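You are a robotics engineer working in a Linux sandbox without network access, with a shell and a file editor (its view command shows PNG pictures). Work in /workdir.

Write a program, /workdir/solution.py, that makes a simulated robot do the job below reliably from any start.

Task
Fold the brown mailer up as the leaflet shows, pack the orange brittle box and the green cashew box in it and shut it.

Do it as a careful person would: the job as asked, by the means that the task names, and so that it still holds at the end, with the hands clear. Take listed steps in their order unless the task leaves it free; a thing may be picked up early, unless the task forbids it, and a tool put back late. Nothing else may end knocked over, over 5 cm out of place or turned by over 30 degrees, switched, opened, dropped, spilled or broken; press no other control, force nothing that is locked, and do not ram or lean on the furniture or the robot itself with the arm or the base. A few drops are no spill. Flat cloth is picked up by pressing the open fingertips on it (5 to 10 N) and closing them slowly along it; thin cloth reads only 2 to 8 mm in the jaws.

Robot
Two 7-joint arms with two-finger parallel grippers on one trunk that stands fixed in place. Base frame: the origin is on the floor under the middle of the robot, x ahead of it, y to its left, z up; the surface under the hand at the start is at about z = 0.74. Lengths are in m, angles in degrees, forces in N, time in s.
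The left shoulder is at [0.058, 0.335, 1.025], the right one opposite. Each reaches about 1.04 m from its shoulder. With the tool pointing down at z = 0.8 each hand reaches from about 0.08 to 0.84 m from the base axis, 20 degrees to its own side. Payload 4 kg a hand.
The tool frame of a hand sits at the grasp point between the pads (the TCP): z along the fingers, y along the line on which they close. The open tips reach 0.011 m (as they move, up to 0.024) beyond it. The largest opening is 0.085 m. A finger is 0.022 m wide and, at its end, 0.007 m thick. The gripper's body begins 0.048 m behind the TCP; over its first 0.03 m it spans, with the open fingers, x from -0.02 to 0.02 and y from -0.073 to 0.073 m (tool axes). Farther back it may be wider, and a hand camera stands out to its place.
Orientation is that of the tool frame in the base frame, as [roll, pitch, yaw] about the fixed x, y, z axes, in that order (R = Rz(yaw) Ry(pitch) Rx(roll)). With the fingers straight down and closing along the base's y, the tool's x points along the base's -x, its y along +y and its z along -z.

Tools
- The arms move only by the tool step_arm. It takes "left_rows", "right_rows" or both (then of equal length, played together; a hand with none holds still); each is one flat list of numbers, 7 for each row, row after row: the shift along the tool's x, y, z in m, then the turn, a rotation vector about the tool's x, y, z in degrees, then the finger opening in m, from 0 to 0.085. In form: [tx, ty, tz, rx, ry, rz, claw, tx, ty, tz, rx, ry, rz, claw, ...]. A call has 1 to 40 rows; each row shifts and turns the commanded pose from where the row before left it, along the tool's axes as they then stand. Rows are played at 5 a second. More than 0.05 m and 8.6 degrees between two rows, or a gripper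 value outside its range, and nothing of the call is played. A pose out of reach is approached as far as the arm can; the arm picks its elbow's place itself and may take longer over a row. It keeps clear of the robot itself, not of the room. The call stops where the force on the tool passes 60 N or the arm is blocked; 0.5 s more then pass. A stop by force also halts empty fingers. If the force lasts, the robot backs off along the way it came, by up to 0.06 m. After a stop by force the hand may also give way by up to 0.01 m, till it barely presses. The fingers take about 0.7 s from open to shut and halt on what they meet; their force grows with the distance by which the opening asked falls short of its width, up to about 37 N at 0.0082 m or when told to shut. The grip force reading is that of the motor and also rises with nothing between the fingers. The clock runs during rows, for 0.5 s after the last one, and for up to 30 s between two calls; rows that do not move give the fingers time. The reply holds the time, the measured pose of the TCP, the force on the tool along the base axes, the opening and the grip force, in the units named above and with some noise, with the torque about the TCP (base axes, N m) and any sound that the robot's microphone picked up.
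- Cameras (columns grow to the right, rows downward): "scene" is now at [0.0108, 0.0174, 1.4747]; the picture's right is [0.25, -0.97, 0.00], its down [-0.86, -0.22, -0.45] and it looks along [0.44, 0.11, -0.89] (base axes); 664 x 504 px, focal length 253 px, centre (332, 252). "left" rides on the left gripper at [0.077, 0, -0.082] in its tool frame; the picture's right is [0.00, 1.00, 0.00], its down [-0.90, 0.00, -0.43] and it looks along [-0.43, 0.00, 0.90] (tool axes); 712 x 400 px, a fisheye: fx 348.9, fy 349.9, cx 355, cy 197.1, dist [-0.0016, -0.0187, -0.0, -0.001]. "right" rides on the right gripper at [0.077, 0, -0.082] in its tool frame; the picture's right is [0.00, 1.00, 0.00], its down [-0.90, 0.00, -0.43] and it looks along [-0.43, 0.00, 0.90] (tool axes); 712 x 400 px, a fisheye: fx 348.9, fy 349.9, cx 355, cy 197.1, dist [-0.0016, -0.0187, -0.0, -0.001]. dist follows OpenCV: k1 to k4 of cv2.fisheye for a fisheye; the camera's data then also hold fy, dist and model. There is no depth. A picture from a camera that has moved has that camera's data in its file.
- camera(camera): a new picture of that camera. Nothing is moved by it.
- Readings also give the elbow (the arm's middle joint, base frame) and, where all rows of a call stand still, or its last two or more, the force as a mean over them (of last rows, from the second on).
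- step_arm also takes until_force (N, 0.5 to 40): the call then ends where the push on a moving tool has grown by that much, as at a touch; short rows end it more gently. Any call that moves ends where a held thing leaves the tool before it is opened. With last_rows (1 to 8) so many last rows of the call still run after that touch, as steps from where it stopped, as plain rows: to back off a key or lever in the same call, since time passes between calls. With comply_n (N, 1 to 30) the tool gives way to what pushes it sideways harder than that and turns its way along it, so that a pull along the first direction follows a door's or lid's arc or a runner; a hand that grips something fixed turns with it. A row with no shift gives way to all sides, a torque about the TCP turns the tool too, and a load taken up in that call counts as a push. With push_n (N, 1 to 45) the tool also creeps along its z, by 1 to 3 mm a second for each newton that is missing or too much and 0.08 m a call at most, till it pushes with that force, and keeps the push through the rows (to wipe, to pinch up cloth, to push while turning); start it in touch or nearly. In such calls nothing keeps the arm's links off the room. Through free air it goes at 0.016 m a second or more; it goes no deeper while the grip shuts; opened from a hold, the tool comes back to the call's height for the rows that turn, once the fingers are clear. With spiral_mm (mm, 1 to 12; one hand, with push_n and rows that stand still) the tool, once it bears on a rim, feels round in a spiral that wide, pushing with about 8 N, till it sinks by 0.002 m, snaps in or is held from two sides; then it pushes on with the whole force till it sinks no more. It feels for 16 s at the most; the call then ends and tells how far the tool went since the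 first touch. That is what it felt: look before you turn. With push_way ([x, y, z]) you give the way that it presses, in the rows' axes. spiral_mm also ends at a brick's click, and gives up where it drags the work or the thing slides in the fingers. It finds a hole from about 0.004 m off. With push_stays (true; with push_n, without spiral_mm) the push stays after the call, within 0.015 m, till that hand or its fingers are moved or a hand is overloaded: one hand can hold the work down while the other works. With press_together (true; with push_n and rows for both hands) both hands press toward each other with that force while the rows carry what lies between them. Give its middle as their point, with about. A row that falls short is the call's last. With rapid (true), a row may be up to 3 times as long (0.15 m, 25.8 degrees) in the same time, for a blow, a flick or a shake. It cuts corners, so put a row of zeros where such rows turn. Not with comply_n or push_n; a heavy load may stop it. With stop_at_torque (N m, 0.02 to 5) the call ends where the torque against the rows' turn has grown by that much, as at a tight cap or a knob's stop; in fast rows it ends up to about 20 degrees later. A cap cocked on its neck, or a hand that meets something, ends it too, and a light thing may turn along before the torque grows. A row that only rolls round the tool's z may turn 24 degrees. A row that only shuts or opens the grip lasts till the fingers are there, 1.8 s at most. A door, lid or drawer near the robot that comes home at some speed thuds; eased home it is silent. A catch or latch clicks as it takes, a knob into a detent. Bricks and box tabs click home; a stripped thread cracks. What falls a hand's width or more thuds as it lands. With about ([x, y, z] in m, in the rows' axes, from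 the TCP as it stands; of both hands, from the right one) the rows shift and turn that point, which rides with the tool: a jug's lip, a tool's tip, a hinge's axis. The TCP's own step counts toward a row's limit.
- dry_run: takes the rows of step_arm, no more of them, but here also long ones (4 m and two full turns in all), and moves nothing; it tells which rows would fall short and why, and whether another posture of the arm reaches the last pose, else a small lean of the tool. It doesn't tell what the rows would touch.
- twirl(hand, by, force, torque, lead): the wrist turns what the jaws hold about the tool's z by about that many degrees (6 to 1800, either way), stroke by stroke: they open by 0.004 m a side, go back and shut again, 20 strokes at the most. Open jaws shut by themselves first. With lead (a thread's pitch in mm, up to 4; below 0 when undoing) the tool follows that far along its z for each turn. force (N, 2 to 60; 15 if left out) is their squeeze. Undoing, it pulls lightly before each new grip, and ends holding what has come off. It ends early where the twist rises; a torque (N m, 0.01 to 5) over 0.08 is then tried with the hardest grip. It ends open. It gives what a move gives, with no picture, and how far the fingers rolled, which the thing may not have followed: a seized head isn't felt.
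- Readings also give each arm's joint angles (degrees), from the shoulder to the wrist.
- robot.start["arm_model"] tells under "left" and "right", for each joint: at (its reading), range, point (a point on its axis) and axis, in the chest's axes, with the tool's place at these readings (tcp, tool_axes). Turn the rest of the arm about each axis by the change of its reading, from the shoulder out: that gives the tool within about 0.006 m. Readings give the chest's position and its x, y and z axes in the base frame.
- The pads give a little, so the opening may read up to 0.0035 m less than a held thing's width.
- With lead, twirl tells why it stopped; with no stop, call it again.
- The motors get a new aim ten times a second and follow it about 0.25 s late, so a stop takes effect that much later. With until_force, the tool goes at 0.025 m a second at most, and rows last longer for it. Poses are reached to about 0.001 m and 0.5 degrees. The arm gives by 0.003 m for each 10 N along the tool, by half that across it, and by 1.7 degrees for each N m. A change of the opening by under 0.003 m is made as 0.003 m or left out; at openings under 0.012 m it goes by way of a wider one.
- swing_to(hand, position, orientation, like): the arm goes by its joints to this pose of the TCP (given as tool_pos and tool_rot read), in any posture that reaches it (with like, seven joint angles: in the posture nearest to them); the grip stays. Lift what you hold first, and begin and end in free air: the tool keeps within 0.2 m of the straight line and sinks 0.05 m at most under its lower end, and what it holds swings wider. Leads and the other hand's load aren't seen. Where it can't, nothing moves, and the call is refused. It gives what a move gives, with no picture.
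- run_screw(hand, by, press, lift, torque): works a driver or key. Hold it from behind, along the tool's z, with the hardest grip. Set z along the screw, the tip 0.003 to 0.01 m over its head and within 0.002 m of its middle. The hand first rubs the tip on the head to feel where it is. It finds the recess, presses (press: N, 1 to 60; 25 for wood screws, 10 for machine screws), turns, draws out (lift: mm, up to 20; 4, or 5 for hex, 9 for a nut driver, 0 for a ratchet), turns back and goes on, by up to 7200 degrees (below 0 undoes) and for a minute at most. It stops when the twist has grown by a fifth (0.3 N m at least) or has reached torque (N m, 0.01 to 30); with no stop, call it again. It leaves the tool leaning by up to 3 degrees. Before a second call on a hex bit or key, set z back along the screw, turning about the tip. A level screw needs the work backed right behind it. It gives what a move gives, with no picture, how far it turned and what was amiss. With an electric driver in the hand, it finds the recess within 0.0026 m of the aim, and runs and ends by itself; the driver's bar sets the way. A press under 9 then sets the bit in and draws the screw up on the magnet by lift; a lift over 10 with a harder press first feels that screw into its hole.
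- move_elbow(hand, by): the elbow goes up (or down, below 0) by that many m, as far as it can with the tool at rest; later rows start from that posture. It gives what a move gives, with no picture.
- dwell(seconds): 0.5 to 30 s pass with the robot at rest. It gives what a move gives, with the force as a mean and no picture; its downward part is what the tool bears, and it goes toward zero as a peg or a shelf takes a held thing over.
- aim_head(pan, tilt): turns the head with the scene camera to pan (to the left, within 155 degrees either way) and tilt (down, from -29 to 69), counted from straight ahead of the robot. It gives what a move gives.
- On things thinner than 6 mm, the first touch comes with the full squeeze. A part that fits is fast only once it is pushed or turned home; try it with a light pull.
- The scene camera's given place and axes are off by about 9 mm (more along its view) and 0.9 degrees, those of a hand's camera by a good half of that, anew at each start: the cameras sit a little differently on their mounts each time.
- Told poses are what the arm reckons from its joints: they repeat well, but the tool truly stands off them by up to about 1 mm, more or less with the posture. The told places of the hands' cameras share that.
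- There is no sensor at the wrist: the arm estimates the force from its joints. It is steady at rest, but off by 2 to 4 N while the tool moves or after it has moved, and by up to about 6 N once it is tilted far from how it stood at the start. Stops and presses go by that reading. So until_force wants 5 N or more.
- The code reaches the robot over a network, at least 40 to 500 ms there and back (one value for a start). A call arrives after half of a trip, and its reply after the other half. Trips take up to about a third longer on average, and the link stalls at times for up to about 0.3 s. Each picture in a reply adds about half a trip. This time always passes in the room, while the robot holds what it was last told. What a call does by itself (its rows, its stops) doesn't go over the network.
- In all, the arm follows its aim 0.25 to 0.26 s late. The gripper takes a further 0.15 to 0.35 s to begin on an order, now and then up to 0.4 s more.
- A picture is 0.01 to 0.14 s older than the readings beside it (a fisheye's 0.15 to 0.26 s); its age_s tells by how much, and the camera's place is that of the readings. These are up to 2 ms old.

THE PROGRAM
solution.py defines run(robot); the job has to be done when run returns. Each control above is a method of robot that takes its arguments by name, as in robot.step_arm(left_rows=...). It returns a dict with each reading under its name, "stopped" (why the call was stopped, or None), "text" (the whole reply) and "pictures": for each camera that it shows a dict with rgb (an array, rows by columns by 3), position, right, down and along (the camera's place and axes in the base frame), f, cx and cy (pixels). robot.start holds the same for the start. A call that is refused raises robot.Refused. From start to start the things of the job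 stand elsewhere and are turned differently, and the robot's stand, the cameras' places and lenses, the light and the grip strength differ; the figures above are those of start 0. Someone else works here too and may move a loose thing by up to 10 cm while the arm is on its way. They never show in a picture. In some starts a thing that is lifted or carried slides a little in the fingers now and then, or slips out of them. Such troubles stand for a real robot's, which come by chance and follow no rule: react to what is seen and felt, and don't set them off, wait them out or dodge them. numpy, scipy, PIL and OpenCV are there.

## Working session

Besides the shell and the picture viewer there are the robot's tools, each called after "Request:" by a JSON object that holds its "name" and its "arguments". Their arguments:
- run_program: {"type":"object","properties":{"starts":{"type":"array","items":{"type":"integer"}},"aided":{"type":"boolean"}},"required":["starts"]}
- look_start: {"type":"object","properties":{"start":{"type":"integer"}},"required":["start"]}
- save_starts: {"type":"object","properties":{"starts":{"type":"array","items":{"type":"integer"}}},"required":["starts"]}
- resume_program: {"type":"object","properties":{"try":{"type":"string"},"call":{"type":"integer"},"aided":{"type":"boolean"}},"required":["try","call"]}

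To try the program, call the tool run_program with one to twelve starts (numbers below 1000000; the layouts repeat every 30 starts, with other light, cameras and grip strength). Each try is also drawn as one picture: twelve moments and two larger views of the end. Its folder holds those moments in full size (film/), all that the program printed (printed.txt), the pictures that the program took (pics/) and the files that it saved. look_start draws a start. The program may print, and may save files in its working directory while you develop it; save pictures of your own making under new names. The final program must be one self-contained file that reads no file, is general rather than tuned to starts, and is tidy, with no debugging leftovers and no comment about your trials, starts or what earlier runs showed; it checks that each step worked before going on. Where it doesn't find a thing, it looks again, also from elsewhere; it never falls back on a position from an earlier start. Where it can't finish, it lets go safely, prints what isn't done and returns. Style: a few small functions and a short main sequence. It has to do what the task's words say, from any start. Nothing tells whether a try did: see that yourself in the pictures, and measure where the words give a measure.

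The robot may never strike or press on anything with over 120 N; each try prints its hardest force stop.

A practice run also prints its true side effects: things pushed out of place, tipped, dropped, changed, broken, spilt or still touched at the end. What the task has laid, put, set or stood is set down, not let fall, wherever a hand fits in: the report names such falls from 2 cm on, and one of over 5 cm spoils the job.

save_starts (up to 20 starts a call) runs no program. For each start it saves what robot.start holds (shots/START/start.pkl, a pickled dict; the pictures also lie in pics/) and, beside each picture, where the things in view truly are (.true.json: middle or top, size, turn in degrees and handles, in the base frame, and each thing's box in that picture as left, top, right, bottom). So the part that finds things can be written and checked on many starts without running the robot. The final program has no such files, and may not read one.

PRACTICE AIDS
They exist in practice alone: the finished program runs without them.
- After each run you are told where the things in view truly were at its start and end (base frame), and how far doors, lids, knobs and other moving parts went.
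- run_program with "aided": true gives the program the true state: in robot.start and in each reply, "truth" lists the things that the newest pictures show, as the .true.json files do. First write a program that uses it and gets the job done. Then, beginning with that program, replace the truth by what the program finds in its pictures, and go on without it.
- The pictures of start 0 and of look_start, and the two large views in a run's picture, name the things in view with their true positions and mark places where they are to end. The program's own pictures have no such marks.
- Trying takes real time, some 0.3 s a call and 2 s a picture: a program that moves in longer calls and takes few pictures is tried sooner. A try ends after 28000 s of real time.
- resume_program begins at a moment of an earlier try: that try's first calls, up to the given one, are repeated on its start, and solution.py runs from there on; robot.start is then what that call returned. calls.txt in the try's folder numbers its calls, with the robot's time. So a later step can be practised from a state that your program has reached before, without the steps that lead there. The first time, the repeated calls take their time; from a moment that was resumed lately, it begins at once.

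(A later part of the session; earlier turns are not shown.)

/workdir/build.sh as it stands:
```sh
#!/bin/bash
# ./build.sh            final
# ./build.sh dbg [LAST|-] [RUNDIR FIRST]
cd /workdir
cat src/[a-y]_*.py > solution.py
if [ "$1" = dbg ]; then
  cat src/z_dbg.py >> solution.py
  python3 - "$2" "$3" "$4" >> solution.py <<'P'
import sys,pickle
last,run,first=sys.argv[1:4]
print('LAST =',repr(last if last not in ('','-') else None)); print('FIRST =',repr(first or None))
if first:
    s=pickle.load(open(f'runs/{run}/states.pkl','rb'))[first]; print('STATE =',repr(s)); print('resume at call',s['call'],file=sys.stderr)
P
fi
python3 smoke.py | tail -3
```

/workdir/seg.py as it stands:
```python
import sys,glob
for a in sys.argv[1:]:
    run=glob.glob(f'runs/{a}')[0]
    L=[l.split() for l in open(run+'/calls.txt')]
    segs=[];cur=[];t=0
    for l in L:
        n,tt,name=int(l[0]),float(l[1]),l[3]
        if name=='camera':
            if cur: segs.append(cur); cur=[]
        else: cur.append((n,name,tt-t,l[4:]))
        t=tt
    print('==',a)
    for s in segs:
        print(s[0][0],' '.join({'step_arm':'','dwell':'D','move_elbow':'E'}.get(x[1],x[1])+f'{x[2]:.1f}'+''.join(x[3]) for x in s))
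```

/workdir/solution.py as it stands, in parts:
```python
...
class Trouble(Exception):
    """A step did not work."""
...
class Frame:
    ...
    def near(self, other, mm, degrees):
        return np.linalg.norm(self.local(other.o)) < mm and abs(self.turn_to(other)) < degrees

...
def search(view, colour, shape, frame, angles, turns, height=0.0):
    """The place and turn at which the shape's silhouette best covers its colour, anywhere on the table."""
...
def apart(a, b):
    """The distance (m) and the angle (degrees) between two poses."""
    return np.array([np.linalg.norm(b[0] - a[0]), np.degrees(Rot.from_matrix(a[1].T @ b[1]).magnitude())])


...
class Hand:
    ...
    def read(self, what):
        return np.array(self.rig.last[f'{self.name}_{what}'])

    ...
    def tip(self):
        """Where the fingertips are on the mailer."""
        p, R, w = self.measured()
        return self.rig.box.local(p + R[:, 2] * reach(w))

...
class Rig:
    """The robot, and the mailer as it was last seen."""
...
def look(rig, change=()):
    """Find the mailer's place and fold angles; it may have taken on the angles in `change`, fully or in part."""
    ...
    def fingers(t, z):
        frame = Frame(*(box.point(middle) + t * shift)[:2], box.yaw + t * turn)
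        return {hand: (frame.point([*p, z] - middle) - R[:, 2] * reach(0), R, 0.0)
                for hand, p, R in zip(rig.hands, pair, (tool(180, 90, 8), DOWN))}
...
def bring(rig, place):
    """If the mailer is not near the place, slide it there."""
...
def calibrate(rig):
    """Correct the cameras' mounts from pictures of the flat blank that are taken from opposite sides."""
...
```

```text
truly, at the end (base frame, m): brown mailer left wall top middle [0.437, -0.124, 0.804], turned to 93.0 degrees (shut 90.0, open 0.0); brown mailer right wall top middle [0.432, -0.324, 0.805], turned to 89.8 degrees (shut 90.0, open 0.0); brown mailer left outer wall middle [0.437, -0.12, 0.773], turned to 89.6 degrees (shut 90.0, open 0.0); brown mailer right outer wall middle [0.432, -0.327, 0.773], turned to 89.6 degrees (shut 90.0, open 0.0); brown mailer left lid wing middle [0.437, -0.132, 0.779], turned to 90.5 degrees (shut 90.0, open 0.0); brown mailer left inner wall middle [0.437, -0.127, 0.773], turned to 86.3 degrees (shut 90.0, open 0.0); brown mailer right lid wing middle [0.433, -0.315, 0.779], turned to 91.8 degrees (shut 90.0, open 0.0); brown mailer right inner wall middle [0.432, -0.32, 0.774], turned to 89.6 degrees (shut 90.0, open 0.0); brown mailer lid middle [0.435, -0.224, 0.802], turned to 91.1 degrees (shut 90.0, open 0.0); brown mailer front wall middle [0.373, -0.222, 0.773], turned to 89.3 degrees (shut 90.0, open 0.0); brown mailer tuck flap middle [0.376, -0.222, 0.772], turned to 88.5 degrees (shut 90.0, open 0.0); brown mailer back wall middle [0.495, -0.225, 0.773], turned to 91.1 degrees (shut 90.0, open 0.0); leaflet middle [0.684, 0.27, 0.873], turned -90.0 degrees
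truly, parts that move: brown mailer lid turns from 90 (shut) to 0 (open) degrees: -0 at the start, -3.4 to 91.1 on the way, 91.1 at the end; brown mailer tuck flap turns from 90 (shut) to 0 (open) degrees: -0 at the start, -0 to 128.4 on the way, 88.5 at the end; brown mailer right lid wing turns from 90 (shut) to 0 (open) degrees: 0 at the start, 0 to 154.8 on the way, 91.8 at the end; brown mailer back wall turns from 90 (shut) to 0 (open) degrees: -0 at the start, -0 to 138.9 on the way, 91.1 at the end; brown mailer left lid wing turns from 90 (shut) to 0 (open) degrees: 0 at the start, -0.5 to 153 on the way, 90.5 at the end; brown mailer right back ear turns from 90 (shut) to 0 (open) degrees: 0 at the start, -7.1 to 146.2 on the way, 89.6 at the end; brown mailer left back ear turns from 90 (shut) to 0 (open) degrees: 0 at the start, -6.7 to 146.7 on the way, 89.6 at the end; brown mailer right outer wall turns from 90 (shut) to 0 (open) degrees: 0 at the start, -4 to 90.5 on the way, 89.6 at the end
The mailer is folded, packed and shut.

start 127: the program ran to its end; ended at 805 s after 306 calls; force stops 1, the hardest at 60 N; side effects: none; picture: runs/069_start127/film.png
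truly, at the start (base frame, m): brown mailer middle [0.353, -0.099, 0.741], turned -113.0 degrees; orange brittle box middle [0.509, 0.119, 0.749], turned -47.0 degrees; brown mailer inside top [0.356, -0.1, 0.743], turned -113.0 degrees; green cashew box middle [0.44, 0.295, 0.75], turned 10.0 degrees; leaflet middle [0.684, 0.27, 0.873], turned -90.0 degrees; brown mailer lid middle [0.523, -0.169, 0.741], turned to -0.0 degrees (shut 90.0, open 0.0); brown mailer right lid wing middle [0.48, -0.276, 0.741], turned to 0.0 degrees (shut 90.0, open 0.0); brown mailer back wall middle [0.439, -0.134, 0.741], turned to -0.0 degrees (shut 90.0, open 0.0); brown mailer tuck flap middle [0.604, -0.203, 0.741], turned to -0.0 degrees (shut 90.0, open 0.0); brown mailer right back ear middle [0.389, -0.251, 0.741], turned to 0.0 degrees (shut 90.0, open 0.0); brown mailer left inner wall middle [0.431, 0.09, 0.741], turned to 0.0 degrees (shut 90.0, open 0.0); brown mailer left lid wing middle [0.568, -0.063, 0.741], turned to 0.0 degrees (shut 90.0, open 0.0); brown mailer left wall top middle [0.418, 0.058, 0.741], turned to 0.0 degrees (shut 90.0, open 0.0); brown mailer left back ear middle [0.486, -0.016, 0.741], turned to 0.0 degrees (shut 90.0, open 0.0); brown mailer right outer wall middle [0.301, -0.223, 0.741], turned to 0.0 degrees (shut 90.0, open 0.0); brown mailer left outer wall middle [0.404, 0.026, 0.741], turned to 0.0 degrees (shut 90.0, open 0.0)
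truly, at the end (base frame, m): brown mailer left wall top middle [0.435, -0.124, 0.804], turned to 93.1 degrees (shut 90.0, open 0.0); brown mailer right wall top middle [0.44, -0.325, 0.804], turned to 90.8 degrees (shut 90.0, open 0.0); brown mailer left outer wall middle [0.434, -0.121, 0.773], turned to 89.6 degrees (shut 90.0, open 0.0); brown mailer right outer wall middle [0.44, -0.328, 0.773], turned to 89.6 degrees (shut 90.0, open 0.0); brown mailer left lid wing middle [0.435, -0.133, 0.779], turned to 91.2 degrees (shut 90.0, open 0.0); brown mailer right lid wing middle [0.44, -0.316, 0.779], turned to 90.8 degrees (shut 90.0, open 0.0); brown mailer left inner wall middle [0.435, -0.128, 0.773], turned to 86.2 degrees (shut 90.0, open 0.0); brown mailer right inner wall middle [0.44, -0.321, 0.773], turned to 88.5 degrees (shut 90.0, open 0.0); brown mailer lid middle [0.438, -0.224, 0.802], turned to 91.0 degrees (shut 90.0, open 0.0); brown mailer front wall middle [0.375, -0.226, 0.773], turned to 89.2 degrees (shut 90.0, open 0.0); brown mailer tuck flap middle [0.378, -0.226, 0.772], turned to 88.6 degrees (shut 90.0, open 0.0); brown mailer back wall middle [0.498, -0.223, 0.773], turned to 91.2 degrees (shut 90.0, open 0.0); leaflet middle [0.684, 0.27, 0.873], turned -90.0 degrees
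truly, parts that move: brown mailer lid turns from 90 (shut) to 0 (open) degrees: -0 at the start, -3.5 to 91 on the way, 91 at the end; brown mailer right lid wing turns from 90 (shut) to 0 (open) degrees: 0 at the start, 0 to 154.1 on the way, 90.8 at the end; brown mailer back wall turns from 90 (shut) to 0 (open) degrees: -0 at the start, -0 to 138.8 on the way, 91.2 at the end; brown mailer tuck flap turns from 90 (shut) to 0 (open) degrees: -0 at the start, -0 to 130 on the way, 88.6 at the end; brown mailer right back ear turns from 90 (shut) to 0 (open) degrees: 0 at the start, -6.9 to 147.4 on the way, 89.6 at the end; brown mailer left inner wall turns from 90 (shut) to 0 (open) degrees: 0 at the start, 0 to 104.9 on the way, 86.2 at the end; brown mailer left lid wing turns from 90 (shut) to 0 (open) degrees: 0 at the start, -1.6 to 153.3 on the way, 91.2 at the end; brown mailer left wall top turns from 90 (shut) to 0 (open) degrees: 0 at the start, 0 to 98 on the way, 93.1 at the end
The mailer is folded, packed and shut.

start 131: the program ran to its end; ended at 791 s after 315 calls; force stops 0; side effects: none; picture: runs/069_start131/film.png
truly, at the start (base frame, m): brown mailer middle [0.46, -0.067, 0.741], turned -138.0 degrees; orange brittle box middle [0.415, 0.197, 0.749], turned 135.0 degrees; brown mailer inside top [0.462, -0.07, 0.743], turned -138.0 degrees; green cashew box middle [0.533, 0.265, 0.75], turned -49.0 degrees; brown mailer back wall middle [0.521, -0.137, 0.741], turned to -0.0 degrees (shut 90.0, open 0.0); brown mailer lid middle [0.582, -0.205, 0.741], turned to -0.0 degrees (shut 90.0, open 0.0); brown mailer right lid wing middle [0.496, -0.282, 0.741], turned to 0.0 degrees (shut 90.0, open 0.0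); brown mailer right back ear middle [0.425, -0.22, 0.741], turned to 0.0 degrees (shut 90.0, open 0.0); leaflet middle [0.722, 0.311, 0.873], turned -91.0 degrees; brown mailer tuck flap middle [0.64, -0.271, 0.741], turned to -0.0 degrees (shut 90.0, open 0.0); brown mailer right outer wall middle [0.359, -0.157, 0.741], turned to 0.0 degrees (shut 90.0, open 0.0); brown mailer left front ear middle [0.494, 0.086, 0.741], turned to -0.0 degrees (shut 90.0, open 0.0); brown mailer right wall top middle [0.332, -0.18, 0.741], turned to 0.0 degrees (shut 90.0, open 0.0); brown mailer left lid wing middle [0.669, -0.129, 0.741], turned to 0.0 degrees (shut 90.0, open 0.0); brown mailer left back ear middle [0.616, -0.051, 0.741], turned to 0.0 degrees (shut 90.0, open 0.0); brown mailer right inner wall middle [0.307, -0.202, 0.741], turned to 0.0 degrees (shut 90.0, open 0.0)
truly, at the end (base frame, m): brown mailer left wall top middle [0.438, -0.123, 0.805], turned to 90.3 degrees (shut 90.0, open 0.0); brown mailer right wall top middle [0.433, -0.323, 0.804], turned to 91.2 degrees (shut 90.0, open 0.0); brown mailer left outer wall middle [0.438, -0.119, 0.773], turned to 89.6 degrees (shut 90.0, open 0.0); brown mailer left lid wing middle [0.438, -0.132, 0.779], turned to 92.2 degrees (shut 90.0, open 0.0); brown mailer right outer wall middle [0.433, -0.326, 0.773], turned to 89.6 degrees (shut 90.0, open 0.0); brown mailer left inner wall middle [0.438, -0.126, 0.773], turned to 89.1 degrees (shut 90.0, open 0.0); brown mailer right lid wing middle [0.433, -0.314, 0.779], turned to 91.3 degrees (shut 90.0, open 0.0); brown mailer right inner wall middle [0.433, -0.319, 0.773], turned to 88.1 degrees (shut 90.0, open 0.0); brown mailer lid middle [0.435, -0.223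, 0.802], turned to 91.0 degrees (shut 90.0, open 0.0); brown mailer front wall middle [0.373, -0.221, 0.773], turned to 89.2 degrees (shut 90.0, open 0.0); brown mailer tuck flap middle [0.376, -0.221, 0.772], turned to 88.6 degrees (shut 90.0, open 0.0); brown mailer back wall middle [0.496, -0.224, 0.773], turned to 91.2 degrees (shut 90.0, open 0.0)
truly, parts that move: brown mailer back wall turns from 90 (shut) to 0 (open) degrees: -0 at the start, -0.1 to 139.4 on the way, 91.2 at the end; brown mailer lid turns from 90 (shut) to 0 (open) degrees: -0 at the start, -5.3 to 91 on the way, 91 at the end; brown mailer right lid wing turns from 90 (shut) to 0 (open) degrees: 0 at the start, 0 to 154.3 on the way, 91.3 at the end; brown mailer right back ear turns from 90 (shut) to 0 (open) degrees: 0 at the start, -8.7 to 146.3 on the way, 89.6 at the end; brown mailer tuck flap turns from 90 (shut) to 0 (open) degrees: -0 at the start, -0 to 130.8 on the way, 88.6 at the end; brown mailer right outer wall turns from 90 (shut) to 0 (open) degrees: 0 at the start, 0 to 90.4 on the way, 89.6 at the end; brown mailer left front ear turns from 90 (shut) to 0 (open) degrees: -0 at the start, -4.9 to 151.7 on the way, 89.5 at the end; brown mailer right wall top turns from 90 (shut) to 0 (open) degrees: 0 at the start, 0 to 94.3 on the way, 91.2 at the end
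The mailer is folded, packed and shut.

start 132: the program ran to its end; ended at 747 s after 303 calls; force stops 0; side effects: none; picture: runs/069_start132/film.png
truly, at the start (base frame, m): brown mailer middle [0.34, -0.104, 0.741], turned -119.0 degrees; orange brittle box middle [0.345, 0.212, 0.749], turned -31.0 degrees; brown mailer inside top [0.343, -0.106, 0.743], turned -119.0 degrees; green cashew box middle [0.48, 0.23, 0.75], turned 43.0 degrees; leaflet middle [0.65, 0.259, 0.873], turned -91.0 degrees; brown mailer back wall middle [0.421, -0.15, 0.741], turned to -0.0 degrees (shut 90.0, open 0.0); brown mailer left back ear middle [0.482, -0.038, 0.741], turned to 0.0 degrees (shut 90.0, open 0.0); brown mailer left inner wall middle [0.44, 0.074, 0.741], turned to 0.0 degrees (shut 90.0, open 0.0); brown mailer lid middle [0.501, -0.195, 0.741], turned to -0.0 degrees (shut 90.0, open 0.0); brown mailer left lid wing middle [0.558, -0.095, 0.741], turned to 0.0 degrees (shut 90.0, open 0.0); brown mailer left outer wall middle [0.406, 0.013, 0.741], turned to 0.0 degrees (shut 90.0, open 0.0); brown mailer left wall top middle [0.423, 0.044, 0.741], turned to 0.0 degrees (shut 90.0, open 0.0); brown mailer right back ear middle [0.357, -0.26, 0.741], turned to 0.0 degrees (shut 90.0, open 0.0); brown mailer tuck flap middle [0.577, -0.238, 0.741], turned to -0.0 degrees (shut 90.0, open 0.0); brown mailer right lid wing middle [0.445, -0.296, 0.741], turned to 0.0 degrees (shut 90.0, open 0.0); brown mailer front wall middle [0.259, -0.059, 0.741], turned to 0.0 degrees (shut 90.0, open 0.0)
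truly, at the end (base frame, m): brown mailer right wall top middle [0.43, -0.325, 0.804], turned to 91.1 degrees (shut 90.0, open 0.0); brown mailer left wall top middle [0.433, -0.124, 0.804], turned to 91.8 degrees (shut 90.0, open 0.0); brown mailer right outer wall middle [0.43, -0.328, 0.773], turned to 89.6 degrees (shut 90.0, open 0.0); brown mailer left outer wall middle [0.433, -0.121, 0.773], turned to 89.6 degrees (shut 90.0, open 0.0); brown mailer right lid wing middle [0.43, -0.316, 0.779], turned to 92.5 degrees (shut 90.0, open 0.0); brown mailer left lid wing middle [0.434, -0.133, 0.779], turned to 91.2 degrees (shut 90.0, open 0.0); brown mailer right inner wall middle [0.43, -0.321, 0.773], turned to 88.2 degrees (shut 90.0, open 0.0); brown mailer left inner wall middle [0.433, -0.128, 0.773], turned to 87.6 degrees (shut 90.0, open 0.0); brown mailer lid middle [0.432, -0.225, 0.802], turned to 91.1 degrees (shut 90.0, open 0.0); brown mailer front wall middle [0.37, -0.224, 0.773], turned to 89.3 degrees (shut 90.0, open 0.0); brown mailer tuck flap middle [0.373, -0.224, 0.772], turned to 88.5 degrees (shut 90.0, open 0.0); brown mailer back wall middle [0.493, -0.226, 0.773], turned to 91.1 degrees (shut 90.0, open 0.0); leaflet middle [0.65, 0.259, 0.873], turned -91.0 degrees
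truly, parts that move: brown mailer back wall turns from 90 (shut) to 0 (open) degrees: -0 at the start, -0 to 139.8 on the way, 91.1 at the end; brown mailer left back ear turns from 90 (shut) to 0 (open) degrees: 0 at the start, -8.1 to 146.9 on the way, 89.6 at the end; brown mailer left inner wall turns from 90 (shut) to 0 (open) degrees: 0 at the start, 0 to 102.8 on the way, 87.6 at the end; brown mailer lid turns from 90 (shut) to 0 (open) degrees: -0 at the start, -3.1 to 91.1 on the way, 91.1 at the end; brown mailer left lid wing turns from 90 (shut) to 0 (open) degrees: 0 at the start, -0.7 to 153.6 on the way, 91.2 at the end; brown mailer left outer wall turns from 90 (shut) to 0 (open) degrees: 0 at the start, 0 to 90.4 on the way, 89.6 at the end; brown mailer left wall top turns from 90 (shut) to 0 (open) degrees: 0 at the start, 0 to 97.9 on the way, 91.8 at the end; brown mailer right back ear turns from 90 (shut) to 0 (open) degrees: 0 at the start, -9.8 to 145.6 on the way, 89.6 at the end
The mailer is folded, packed and shut.

start 133: the program ran to its end; ended at 817 s after 306 calls; force stops 1, the hardest at 60 N; side effects: none; picture: runs/069_start133/film.png
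truly, at the start (base frame, m): brown mailer middle [0.442, -0.097, 0.741], turned -108.0 degrees; orange brittle box middle [0.347, 0.228, 0.749], turned -19.0 degrees; brown mailer inside top [0.446, -0.099, 0.743], turned -108.0 degrees; green cashew box middle [0.466, 0.253, 0.75], turned 66.0 degrees; brown mailer right back ear middle [0.49, -0.247, 0.741], turned to 0.0 degrees (shut 90.0, open 0.0); brown mailer back wall middle [0.531, -0.126, 0.741], turned to 0.0 degrees (shut 90.0, open 0.0); brown mailer right lid wing middle [0.583, -0.264, 0.741], turned to 0.0 degrees (shut 90.0, open 0.0); brown mailer right outer wall middle [0.4, -0.226, 0.741], turned to 0.0 degrees (shut 90.0, open 0.0); brown mailer right wall top middle [0.39, -0.259, 0.741], turned to 0.0 degrees (shut 90.0, open 0.0); brown mailer lid middle [0.617, -0.154, 0.741], turned to 0.0 degrees (shut 90.0, open 0.0); brown mailer right inner wall middle [0.379, -0.292, 0.741], turned to 0.0 degrees (shut 90.0, open 0.0); leaflet middle [0.662, 0.272, 0.873], turned -91.0 degrees; brown mailer right front ear middle [0.316, -0.19, 0.741], turned to 0.0 degrees (shut 90.0, open 0.0); brown mailer tuck flap middle [0.701, -0.181, 0.742], turned to 0.0 degrees (shut 90.0, open 0.0); brown mailer front wall middle [0.354, -0.069, 0.742], turned to 0.0 degrees (shut 90.0, open 0.0); brown mailer left back ear middle [0.568, -0.004, 0.742], turned to 0.0 degrees (shut 90.0, open 0.0)
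truly, at the end (base frame, m): brown mailer left wall top middle [0.439, -0.12, 0.805], turned to 90.0 degrees (shut 90.0, open 0.0); brown mailer right wall top middle [0.43, -0.32, 0.805], turned to 90.4 degrees (shut 90.0, open 0.0); brown mailer left outer wall middle [0.439, -0.116, 0.773], turned to 89.6 degrees (shut 90.0, open 0.0); brown mailer left lid wing middle [0.438, -0.129, 0.779], turned to 91.4 degrees (shut 90.0, open 0.0); brown mailer right outer wall middle [0.43, -0.323, 0.773], turned to 89.6 degrees (shut 90.0, open 0.0); brown mailer left inner wall middle [0.438, -0.124, 0.774], turned to 89.4 degrees (shut 90.0, open 0.0); brown mailer right lid wing middle [0.43, -0.311, 0.779], turned to 91.4 degrees (shut 90.0, open 0.0); brown mailer right inner wall middle [0.43, -0.316, 0.773], turned to 88.9 degrees (shut 90.0, open 0.0); brown mailer lid middle [0.434, -0.22, 0.802], turned to 91.0 degrees (shut 90.0, open 0.0); brown mailer front wall middle [0.372, -0.217, 0.773], turned to 89.2 degrees (shut 90.0, open 0.0); brown mailer tuck flap middle [0.375, -0.217, 0.772], turned to 88.6 degrees (shut 90.0, open 0.0); brown mailer back wall middle [0.495, -0.223, 0.773], turned to 91.2 degrees (shut 90.0, open 0.0); leaflet middle [0.662, 0.272, 0.873], turned -91.0 degrees
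truly, parts that move: brown mailer right back ear turns from 90 (shut) to 0 (open) degrees: 0 at the start, -8.6 to 146.9 on the way, 89.6 at the end; brown mailer back wall turns from 90 (shut) to 0 (open) degrees: 0 at the start, 0 to 139.4 on the way, 91.2 at the end; brown mailer right lid wing turns from 90 (shut) to 0 (open) degrees: 0 at the start, 0 to 153.9 on the way, 91.4 at the end; brown mailer right outer wall turns from 90 (shut) to 0 (open) degrees: 0 at the start, -4 to 90.5 on the way, 89.6 at the end; brown mailer right wall top turns from 90 (shut) to 0 (open) degrees: 0 at the start, -0.1 to 94.3 on the way, 90.4 at the end; brown mailer lid turns from 90 (shut) to 0 (open) degrees: 0 at the start, -7.4 to 91 on the way, 91 at the end; brown mailer right inner wall turns from 90 (shut) to 0 (open) degrees: 0 at the start, 0 to 132 on the way, 88.9 at the end; brown mailer right front ear turns from 90 (shut) to 0 (open) degrees: 0 at the start, -0.7 to 150.7 on the way, 89.6 at the end
The mailer is folded, packed and shut.
```

```bash
cd /workdir && f=$(grep -l "^def drag" src/*.py) && echo $f && python3 - $f <<'E'
import sys
p=sys.argv[1]; s=open(p).read()
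old="""    way = [fingers(0, -2)] + [fingers(t, -2) for t in np.linspace(0, 1.15, 8)] + [fingers(1.15, 20)]
"""
new="""    travel = max(apart(fingers(0, 0)[hand], fingers(1, 0)[hand])[0] for hand in rig.hands)
    far = 1.15 + 0.008 / travel  # the blank lags behind the fingertips
    way = [fingers(0, -2)] + [fingers(t, -2) for t in np.linspace(0, far, 8)] + [fingers(far, 20)]
"""
assert old in s; s=s.replace(old,new)
old=s[s.index('def bring('):s.index('def calibrate(')]
new='''def bring(rig, place):
    """If the mailer is not near the place, slide it there: closely, or near enough if that takes many strokes."""
    for strokes in range(20):
        if rig.box.near(place, *((10, 2.5) if 0 < strokes < 13 else (22, 6))):
            return
        (shift_tray if rig.locked else drag)(rig, place)
        look(rig)
    raise Trouble('the mailer would not slide into place')


'''
s=s.replace(old,new); open(p,'w').write(s)
E
./build.sh && diff keep/solution_067.py solution.py; python3 seg.py 069_start142 069_start127 069_start133 | awk '/^==/ || NF>6' | cut -c1-130
```

```text
src/d_steps.py
The mailer is folded, packed and shut.
smoke ok 194
495c495,497
<     way = [fingers(0, -2)] + [fingers(t, -2) for t in np.linspace(0, 1.15, 8)] + [fingers(1.15, 20)]
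---
>     travel = max(apart(fingers(0, 0)[hand], fingers(1, 0)[hand])[0] for hand in rig.hands)
>     far = 1.15 + 0.008 / travel  # the blank lags behind the fingertips
>     way = [fingers(0, -2)] + [fingers(t, -2) for t in np.linspace(0, far, 8)] + [fingers(far, 20)]
520,527c522,528
<     """If the mailer is not near the place, slide it there."""
<     if not rig.box.near(place, 22, 6):
<         for _ in range(14):
<             (shift_tray if rig.locked else drag)(rig, place)
<             look(rig)
<             if rig.box.near(place, 10, 2.5):
<                 return
<         raise Trouble('the mailer would not slide into place')
---
>     """If the mailer is not near the place, slide it there: closely, or near enough if that takes many strokes."""
>     for strokes in range(20):
>         if rig.box.near(place, *((10, 2.5) if 0 < strokes < 13 else (22, 6))):
>             return
>         (shift_tray if rig.locked else drag)(rig, place)
>         look(rig)
>     raise Trouble('the mailer would not slide into place')
== 069_start142
68 2.8 1.2 6.5 2.9 2.2 3.2 2.9 3.8 3.7 2.6 1.4 7.2
83 3.5 1.2 7.4 9.0 3.5 D10.9 2.3 3.1 6.5
95 3.1 1.2 2.1 2.9 2.2 2.5 2.6 2.4 2.9 2.7 1.2 2.7
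110 3.3 1.3 3.3 9.0 3.1 D10.8 1.6 3.4
121 3.5 1.2 2.7 4.8 D10.9 1.6 1.1 2.4 4.8 D10.9 1.8 1.1 2.8
137 3.3 1.2 2.5 4.8 D10.8 1.8 1.3 2.3 4.8 D10.9 2.5 1.1 3.2
159 3.0 1.2 2.2 2.6 2.9 2.5 4.8 3.5
170 4.8 2.1 24.1 1.0 1.0 1.0 2.0 4.2 3.9 3.3 2.2 2.9 1.9 2.2 1.3 1.2 3.4
198 3.1 1.3 2.0 2.7 2.9 2.5 4.8 3.4
209 E2.8 1.9 2.6 1.9 E1.6 1.2 E1.2 1.3 E1.2 1.8 4.3 3.9 2.8 3.1 2.8 1.9 2.3 1.9 3.0
267 8.4 2.0 3.8 5.9 D10.8 1.8 3.5 3.3 7.9
279 9.5 3.2 1.1 1.9 1.6 1.6 1.8 6.1 D10.9 1.8 1.1 3.1 8.0
295 9.3 3.3 1.1 1.8 E1.5 1.7 E1.4 1.7 E1.5 1.8 6.1 D10.9 2.0 1.1 3.0 8.1
314 9.5 1.4 8.6 3.4 2.5 2.0 3.0 2.0 2.3 2.1 7.9
== 069_start127
26 2.5 1.1 6.3 2.8 2.1 2.4 2.6 3.7 4.1 2.5 1.1 7.1
41 3.3 1.1 6.8 8.7 3.4 D10.7 1.5 3.0 6.4
53 2.9 1.2 2.1 2.7 2.2 3.1 2.6 2.3 2.7 2.6 1.1 3.1
68 3.1 1.2 2.6 8.6 3.0 D10.7 1.5 2.6
79 3.2 1.1 2.7 8.7 2.8 D10.7 1.5 2.6
90 3.2 1.1 2.4 4.7 D10.8 1.5 0.9 2.2 4.7 D10.8 1.5 0.9 2.6
106 3.0 1.2 2.3 4.9 D10.7 1.7 1.0 2.1 4.9 D10.7 2.3 0.9 2.5
128 E1.8 2.5 1.2 1.9 2.6 2.7 2.4 4.7 2.8
140 4.5 2.0 18.9 1.0 0.9 1.1 1.7 4.2 3.7 3.1 2.2 2.7 1.7 2.2 1.1 0.9 3.3
168 2.8 1.1 2.0 2.5 2.7 2.3 4.9 2.7
179 E2.5 1.8 2.4 1.0 E1.4 1.7 E1.0 1.1 E1.0 1.9 4.1 3.8 2.7 2.8 3.3 1.7 2.2 1.8 2.2
236 E1.9 7.7 2.0 2.9 5.8 D10.8 1.5 2.9 3.4 7.9
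249 E2.8 7.9 3.1 1.0 1.7 1.6 1.5 1.7 5.9 D10.8 1.7 1.0 3.1 8.0
266 9.5 3.1 0.9 2.5 E1.4 1.6 E1.1 1.5 E1.2 1.8 5.9 D10.7 1.7 1.0 2.9 7.9
285 9.3 1.3 8.4 3.3 2.9 1.9 2.9 2.0 2.1 1.8 7.8
== 069_start133
32 2.7 1.3 6.6 2.9 2.2 3.2 2.3 3.8 3.5 2.7 1.2 7.3
47 3.4 1.3 6.8 8.9 3.5 D10.8 1.8 3.1 6.5
59 3.1 1.2 2.3 2.8 2.3 3.2 2.7 2.5 3.6 2.7 1.3 3.2
74 3.5 1.3 3.4 8.9 3.1 D10.9 1.7 3.4
85 3.5 1.3 2.4 4.9 D10.9 1.7 1.0 2.4 4.9 D10.9 1.8 1.0 2.7
101 3.4 1.2 3.3 4.9 D10.8 1.8 1.0 2.3 5.0 D10.9 2.4 1.1 3.2
123 3.2 1.3 2.0 2.7 2.8 2.5 5.0 2.9
134 4.8 2.1 3.8 1.1 1.1 1.0 1.9 4.3 3.8 3.3 2.7 3.6 1.8 2.4 1.4 1.1 3.5
154 E2.8 8.0 3.1 1.6 3.1 7.9
163 3.2 1.2 2.1 2.6 2.9 2.5 5.0 3.4
174 E2.9 1.8 2.1 1.1 E1.6 1.1 E1.2 1.2 E1.2 2.0 4.2 3.9 2.9 2.7 3.4 2.2 2.4 2.4 2.5 2.1 1.8 2.4 1.9 2.3
237 8.5 2.1 3.2 5.9 D10.8 1.7 2.9 3.2 7.9
249 E3.0 8.0 3.3 1.1 1.8 1.8 1.7 1.9 6.0 D10.9 1.9 1.1 3.0 8.1
266 9.5 3.3 1.0 2.0 E1.6 1.6 E1.2 1.7 E1.4 1.9 6.0 D10.9 1.9 1.0 3.1 8.0
285 9.6 1.5 8.4 3.5 2.5 2.6 2.9 2.1 2.2 1.9 7.9
```

```bash
cd /workdir && python3 seg.py 069_start142 069_start127 069_start133 069_start125 | awk '/^==/ || NF<=6' | tr '\n' '|' | sed 's/==/\n==/g' | cut -c1-900; echo; python3 seg.py 069_start125 069_start132 069_start121| awk '/^==/ || NF>13' | cut -c1-130
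```

```text
== 069_start142|1 1.6 swing_to1.5 swing_to1.6 aim_head1.3 2.6|9 4.5 4.7 2.0|15 3.9 4.6 2.3|21 3.5 4.6 2.7|27 4.3 4.6 1.8|33 3.6 4.6 1.9|39 3.3 3.3 2.0|45 3.3 3.4 1.9|51 3.3 3.2 2.0|57 2.9|61 6.2|64 7.0|153 3.1 3.3 2.1|190 9.3 3.1 1.6 3.1 7.8|232 4.2|234 1.4 3.0 1.7 3.7|239 3.6 2.6 1.8 2.8 1.9|245 3.4|249 E2.1|251 3.7|253 1.5 2.9 2.3 3.2|258 3.8 2.5 2.5 2.4|263 3.2|328 9.1 1.8 D10.9 2.2 7.8|
== 069_start127|1 1.6 swing_to2.1 swing_to1.9 aim_head1.3 2.5|9 4.1 6.0 1.9|15 2.7|19 6.1|22 7.1|122 3.4 3.3 1.9|160 9.2 3.1 1.5 3.2 7.7|202 5.1|204 1.4 2.8 2.0 4.8|209 3.6 2.5 1.8 2.7 1.7|215 3.1|220 6.3|222 1.3 2.8 2.0 6.0|227 4.2 2.5 2.5 2.2|232 3.1|299 9.1 1.7 D10.8 2.1 7.7|
== 069_start133|1 1.7 swing_to1.9 swing_to1.8 aim_head1.6 3.2|9 4.8 4.6 1.9|15 3.6 3.2 2.0|21 3.0|25 6.3|28 7.0|117 3.6 3.4 2.2|202 6.7|204 1.7 2.9 1.6 6.2|209 3.6 2.5 2.0 2.7 1.8|215 3.3|219 E1.9|221 3.3|223 1.6 2.9 2.3 2.9|228 3.8 2.5 1.9 2.4|233 3.2|299 9.3 1.9 D10.8 2.2 7.9|
== 069_start125|1 1.4 swing_to1.7 swing_to1.6 aim_head1.1 2.2|9 3.5 4.3 1.8|15 3.0 2.9 1.6|21 2.6|25 5.9|28 6.7|117 E2.1 2.3 2.9 1.8|158 8.9 2.9 1.3 2.7 7.6|200 3.3|202 1.0 2.6 1.5 2.9|207 3.0 2.6 1.5 2.4 1.5|213 2.6|218 5.5|220 1.0 2.6 1.9 5.1|225 3.3 2.2 1.6 2.0|230 2.8|296 9.1 1.8 D10.5 1.9 7.6|

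== 069_start125
85 2.8 1.0 2.1 4.6 D10.5 1.4 0.7 2.0 4.6 D10.5 1.4 0.7 2.4
101 2.9 0.9 2.2 5.3 D10.5 1.4 0.7 2.0 4.5 D10.6 1.4 0.7 2.1
135 4.9 1.8 14.1 0.8 0.7 0.8 0.7 1.5 4.0 3.5 3.0 2.4 3.1 1.5 2.2 2.9 1.9 1.0 0.7 3.2
177 E2.4 1.6 1.7 0.8 E1.1 1.0 E1.2 0.9 E0.9 1.5 4.0 3.5 2.6 2.5 2.6 1.5 1.9 1.6 2.7
247 9.0 3.0 0.7 1.6 1.3 1.3 1.6 5.7 D10.6 1.7 0.7 2.7 7.8
263 9.2 2.9 0.8 1.5 E1.1 1.4 E1.1 1.4 E1.0 1.6 5.9 D10.5 1.6 0.7 2.8 7.7
== 069_start132
85 2.8 1.1 2.3 4.7 D10.6 1.6 0.8 2.0 4.7 D10.6 1.5 0.8 2.5
101 3.0 1.1 2.2 5.4 D10.6 1.6 1.1 2.1 4.6 D10.6 2.2 0.9 2.3
135 5.0 1.8 19.5 1.1 1.0 0.8 1.6 4.1 3.6 3.0 2.1 2.6 1.6 2.1 1.0 0.8 3.3
174 E2.5 1.6 2.6 0.9 E1.3 1.1 E0.9 1.0 E0.9 1.8 4.1 3.6 2.7 2.0 2.6 1.7 2.0 2.5 2.2 1.6 2.8
246 9.2 3.1 0.8 1.6 1.5 1.4 1.8 5.8 D10.7 1.6 0.8 3.1 7.8
262 9.2 3.1 0.8 1.6 E1.3 1.4 E1.2 1.4 E1.2 1.6 5.9 D10.6 1.8 0.8 3.3 7.8
== 069_start121
85 2.9 0.9 2.4 4.6 D10.6 1.3 0.8 2.0 4.6 D10.6 1.4 0.8 2.2
101 2.9 1.0 2.2 5.4 D10.5 1.4 0.8 2.8 4.6 D10.6 1.4 0.9 3.0
135 4.3 1.8 15.6 0.8 0.8 0.8 1.6 4.0 3.6 2.9 2.1 2.6 1.6 2.1 1.0 0.8 3.2
174 E2.4 1.6 1.8 0.9 E1.2 0.9 E0.9 0.9 E0.9 1.6 4.0 3.5 2.7 1.9 3.1 1.6 2.0 1.6 2.0
243 9.1 3.0 0.8 1.5 1.4 1.4 1.6 5.8 D10.6 1.6 0.9 2.8 7.8
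259 9.2 2.9 0.8 1.6 E1.2 1.8 E1.1 1.5 E1.3 1.6 5.7 D10.6 1.9 0.8 2.9 7.8
```

```bash
cd /workdir && cat > stoplog.py <<'E'


import sys
_do, _n = Rig.do, [0]
_log = open('stops.txt', 'w')
def do(self, control, **a):
    _do(self, control, **a)
    r = self.last
    m = re.search(r'stops so far: (\d+)', r['text'])
    n = int(m.group(1)) if m else 0
    if r['stopped'] or n != _n[0]:
        f, names = sys._getframe(1), []
        while f and len(names) < 5:
            names.append(f'{f.f_code.co_name}:{f.f_lineno}'); f = f.f_back
        _log.write(f"{'FORCE' if n != _n[0] else 'stop'} t={r['time']} {control} {names} {r['stopped']} | L{self.left.tip().round()} {r['left_force']} R{self.right.tip().round()} {r['right_force']}\n" + (r['text'][-400:] + '\n' if n != _n[0] and not r['stopped'] else '')); _log.flush()
    _n[0] = n
Rig.do = do
E
./build.sh && cat stoplog.py >> solution.py && python3 -m py_compile solution.py && echo ok
```

```text
The mailer is folded, packed and shut.
smoke ok 194
ok
```

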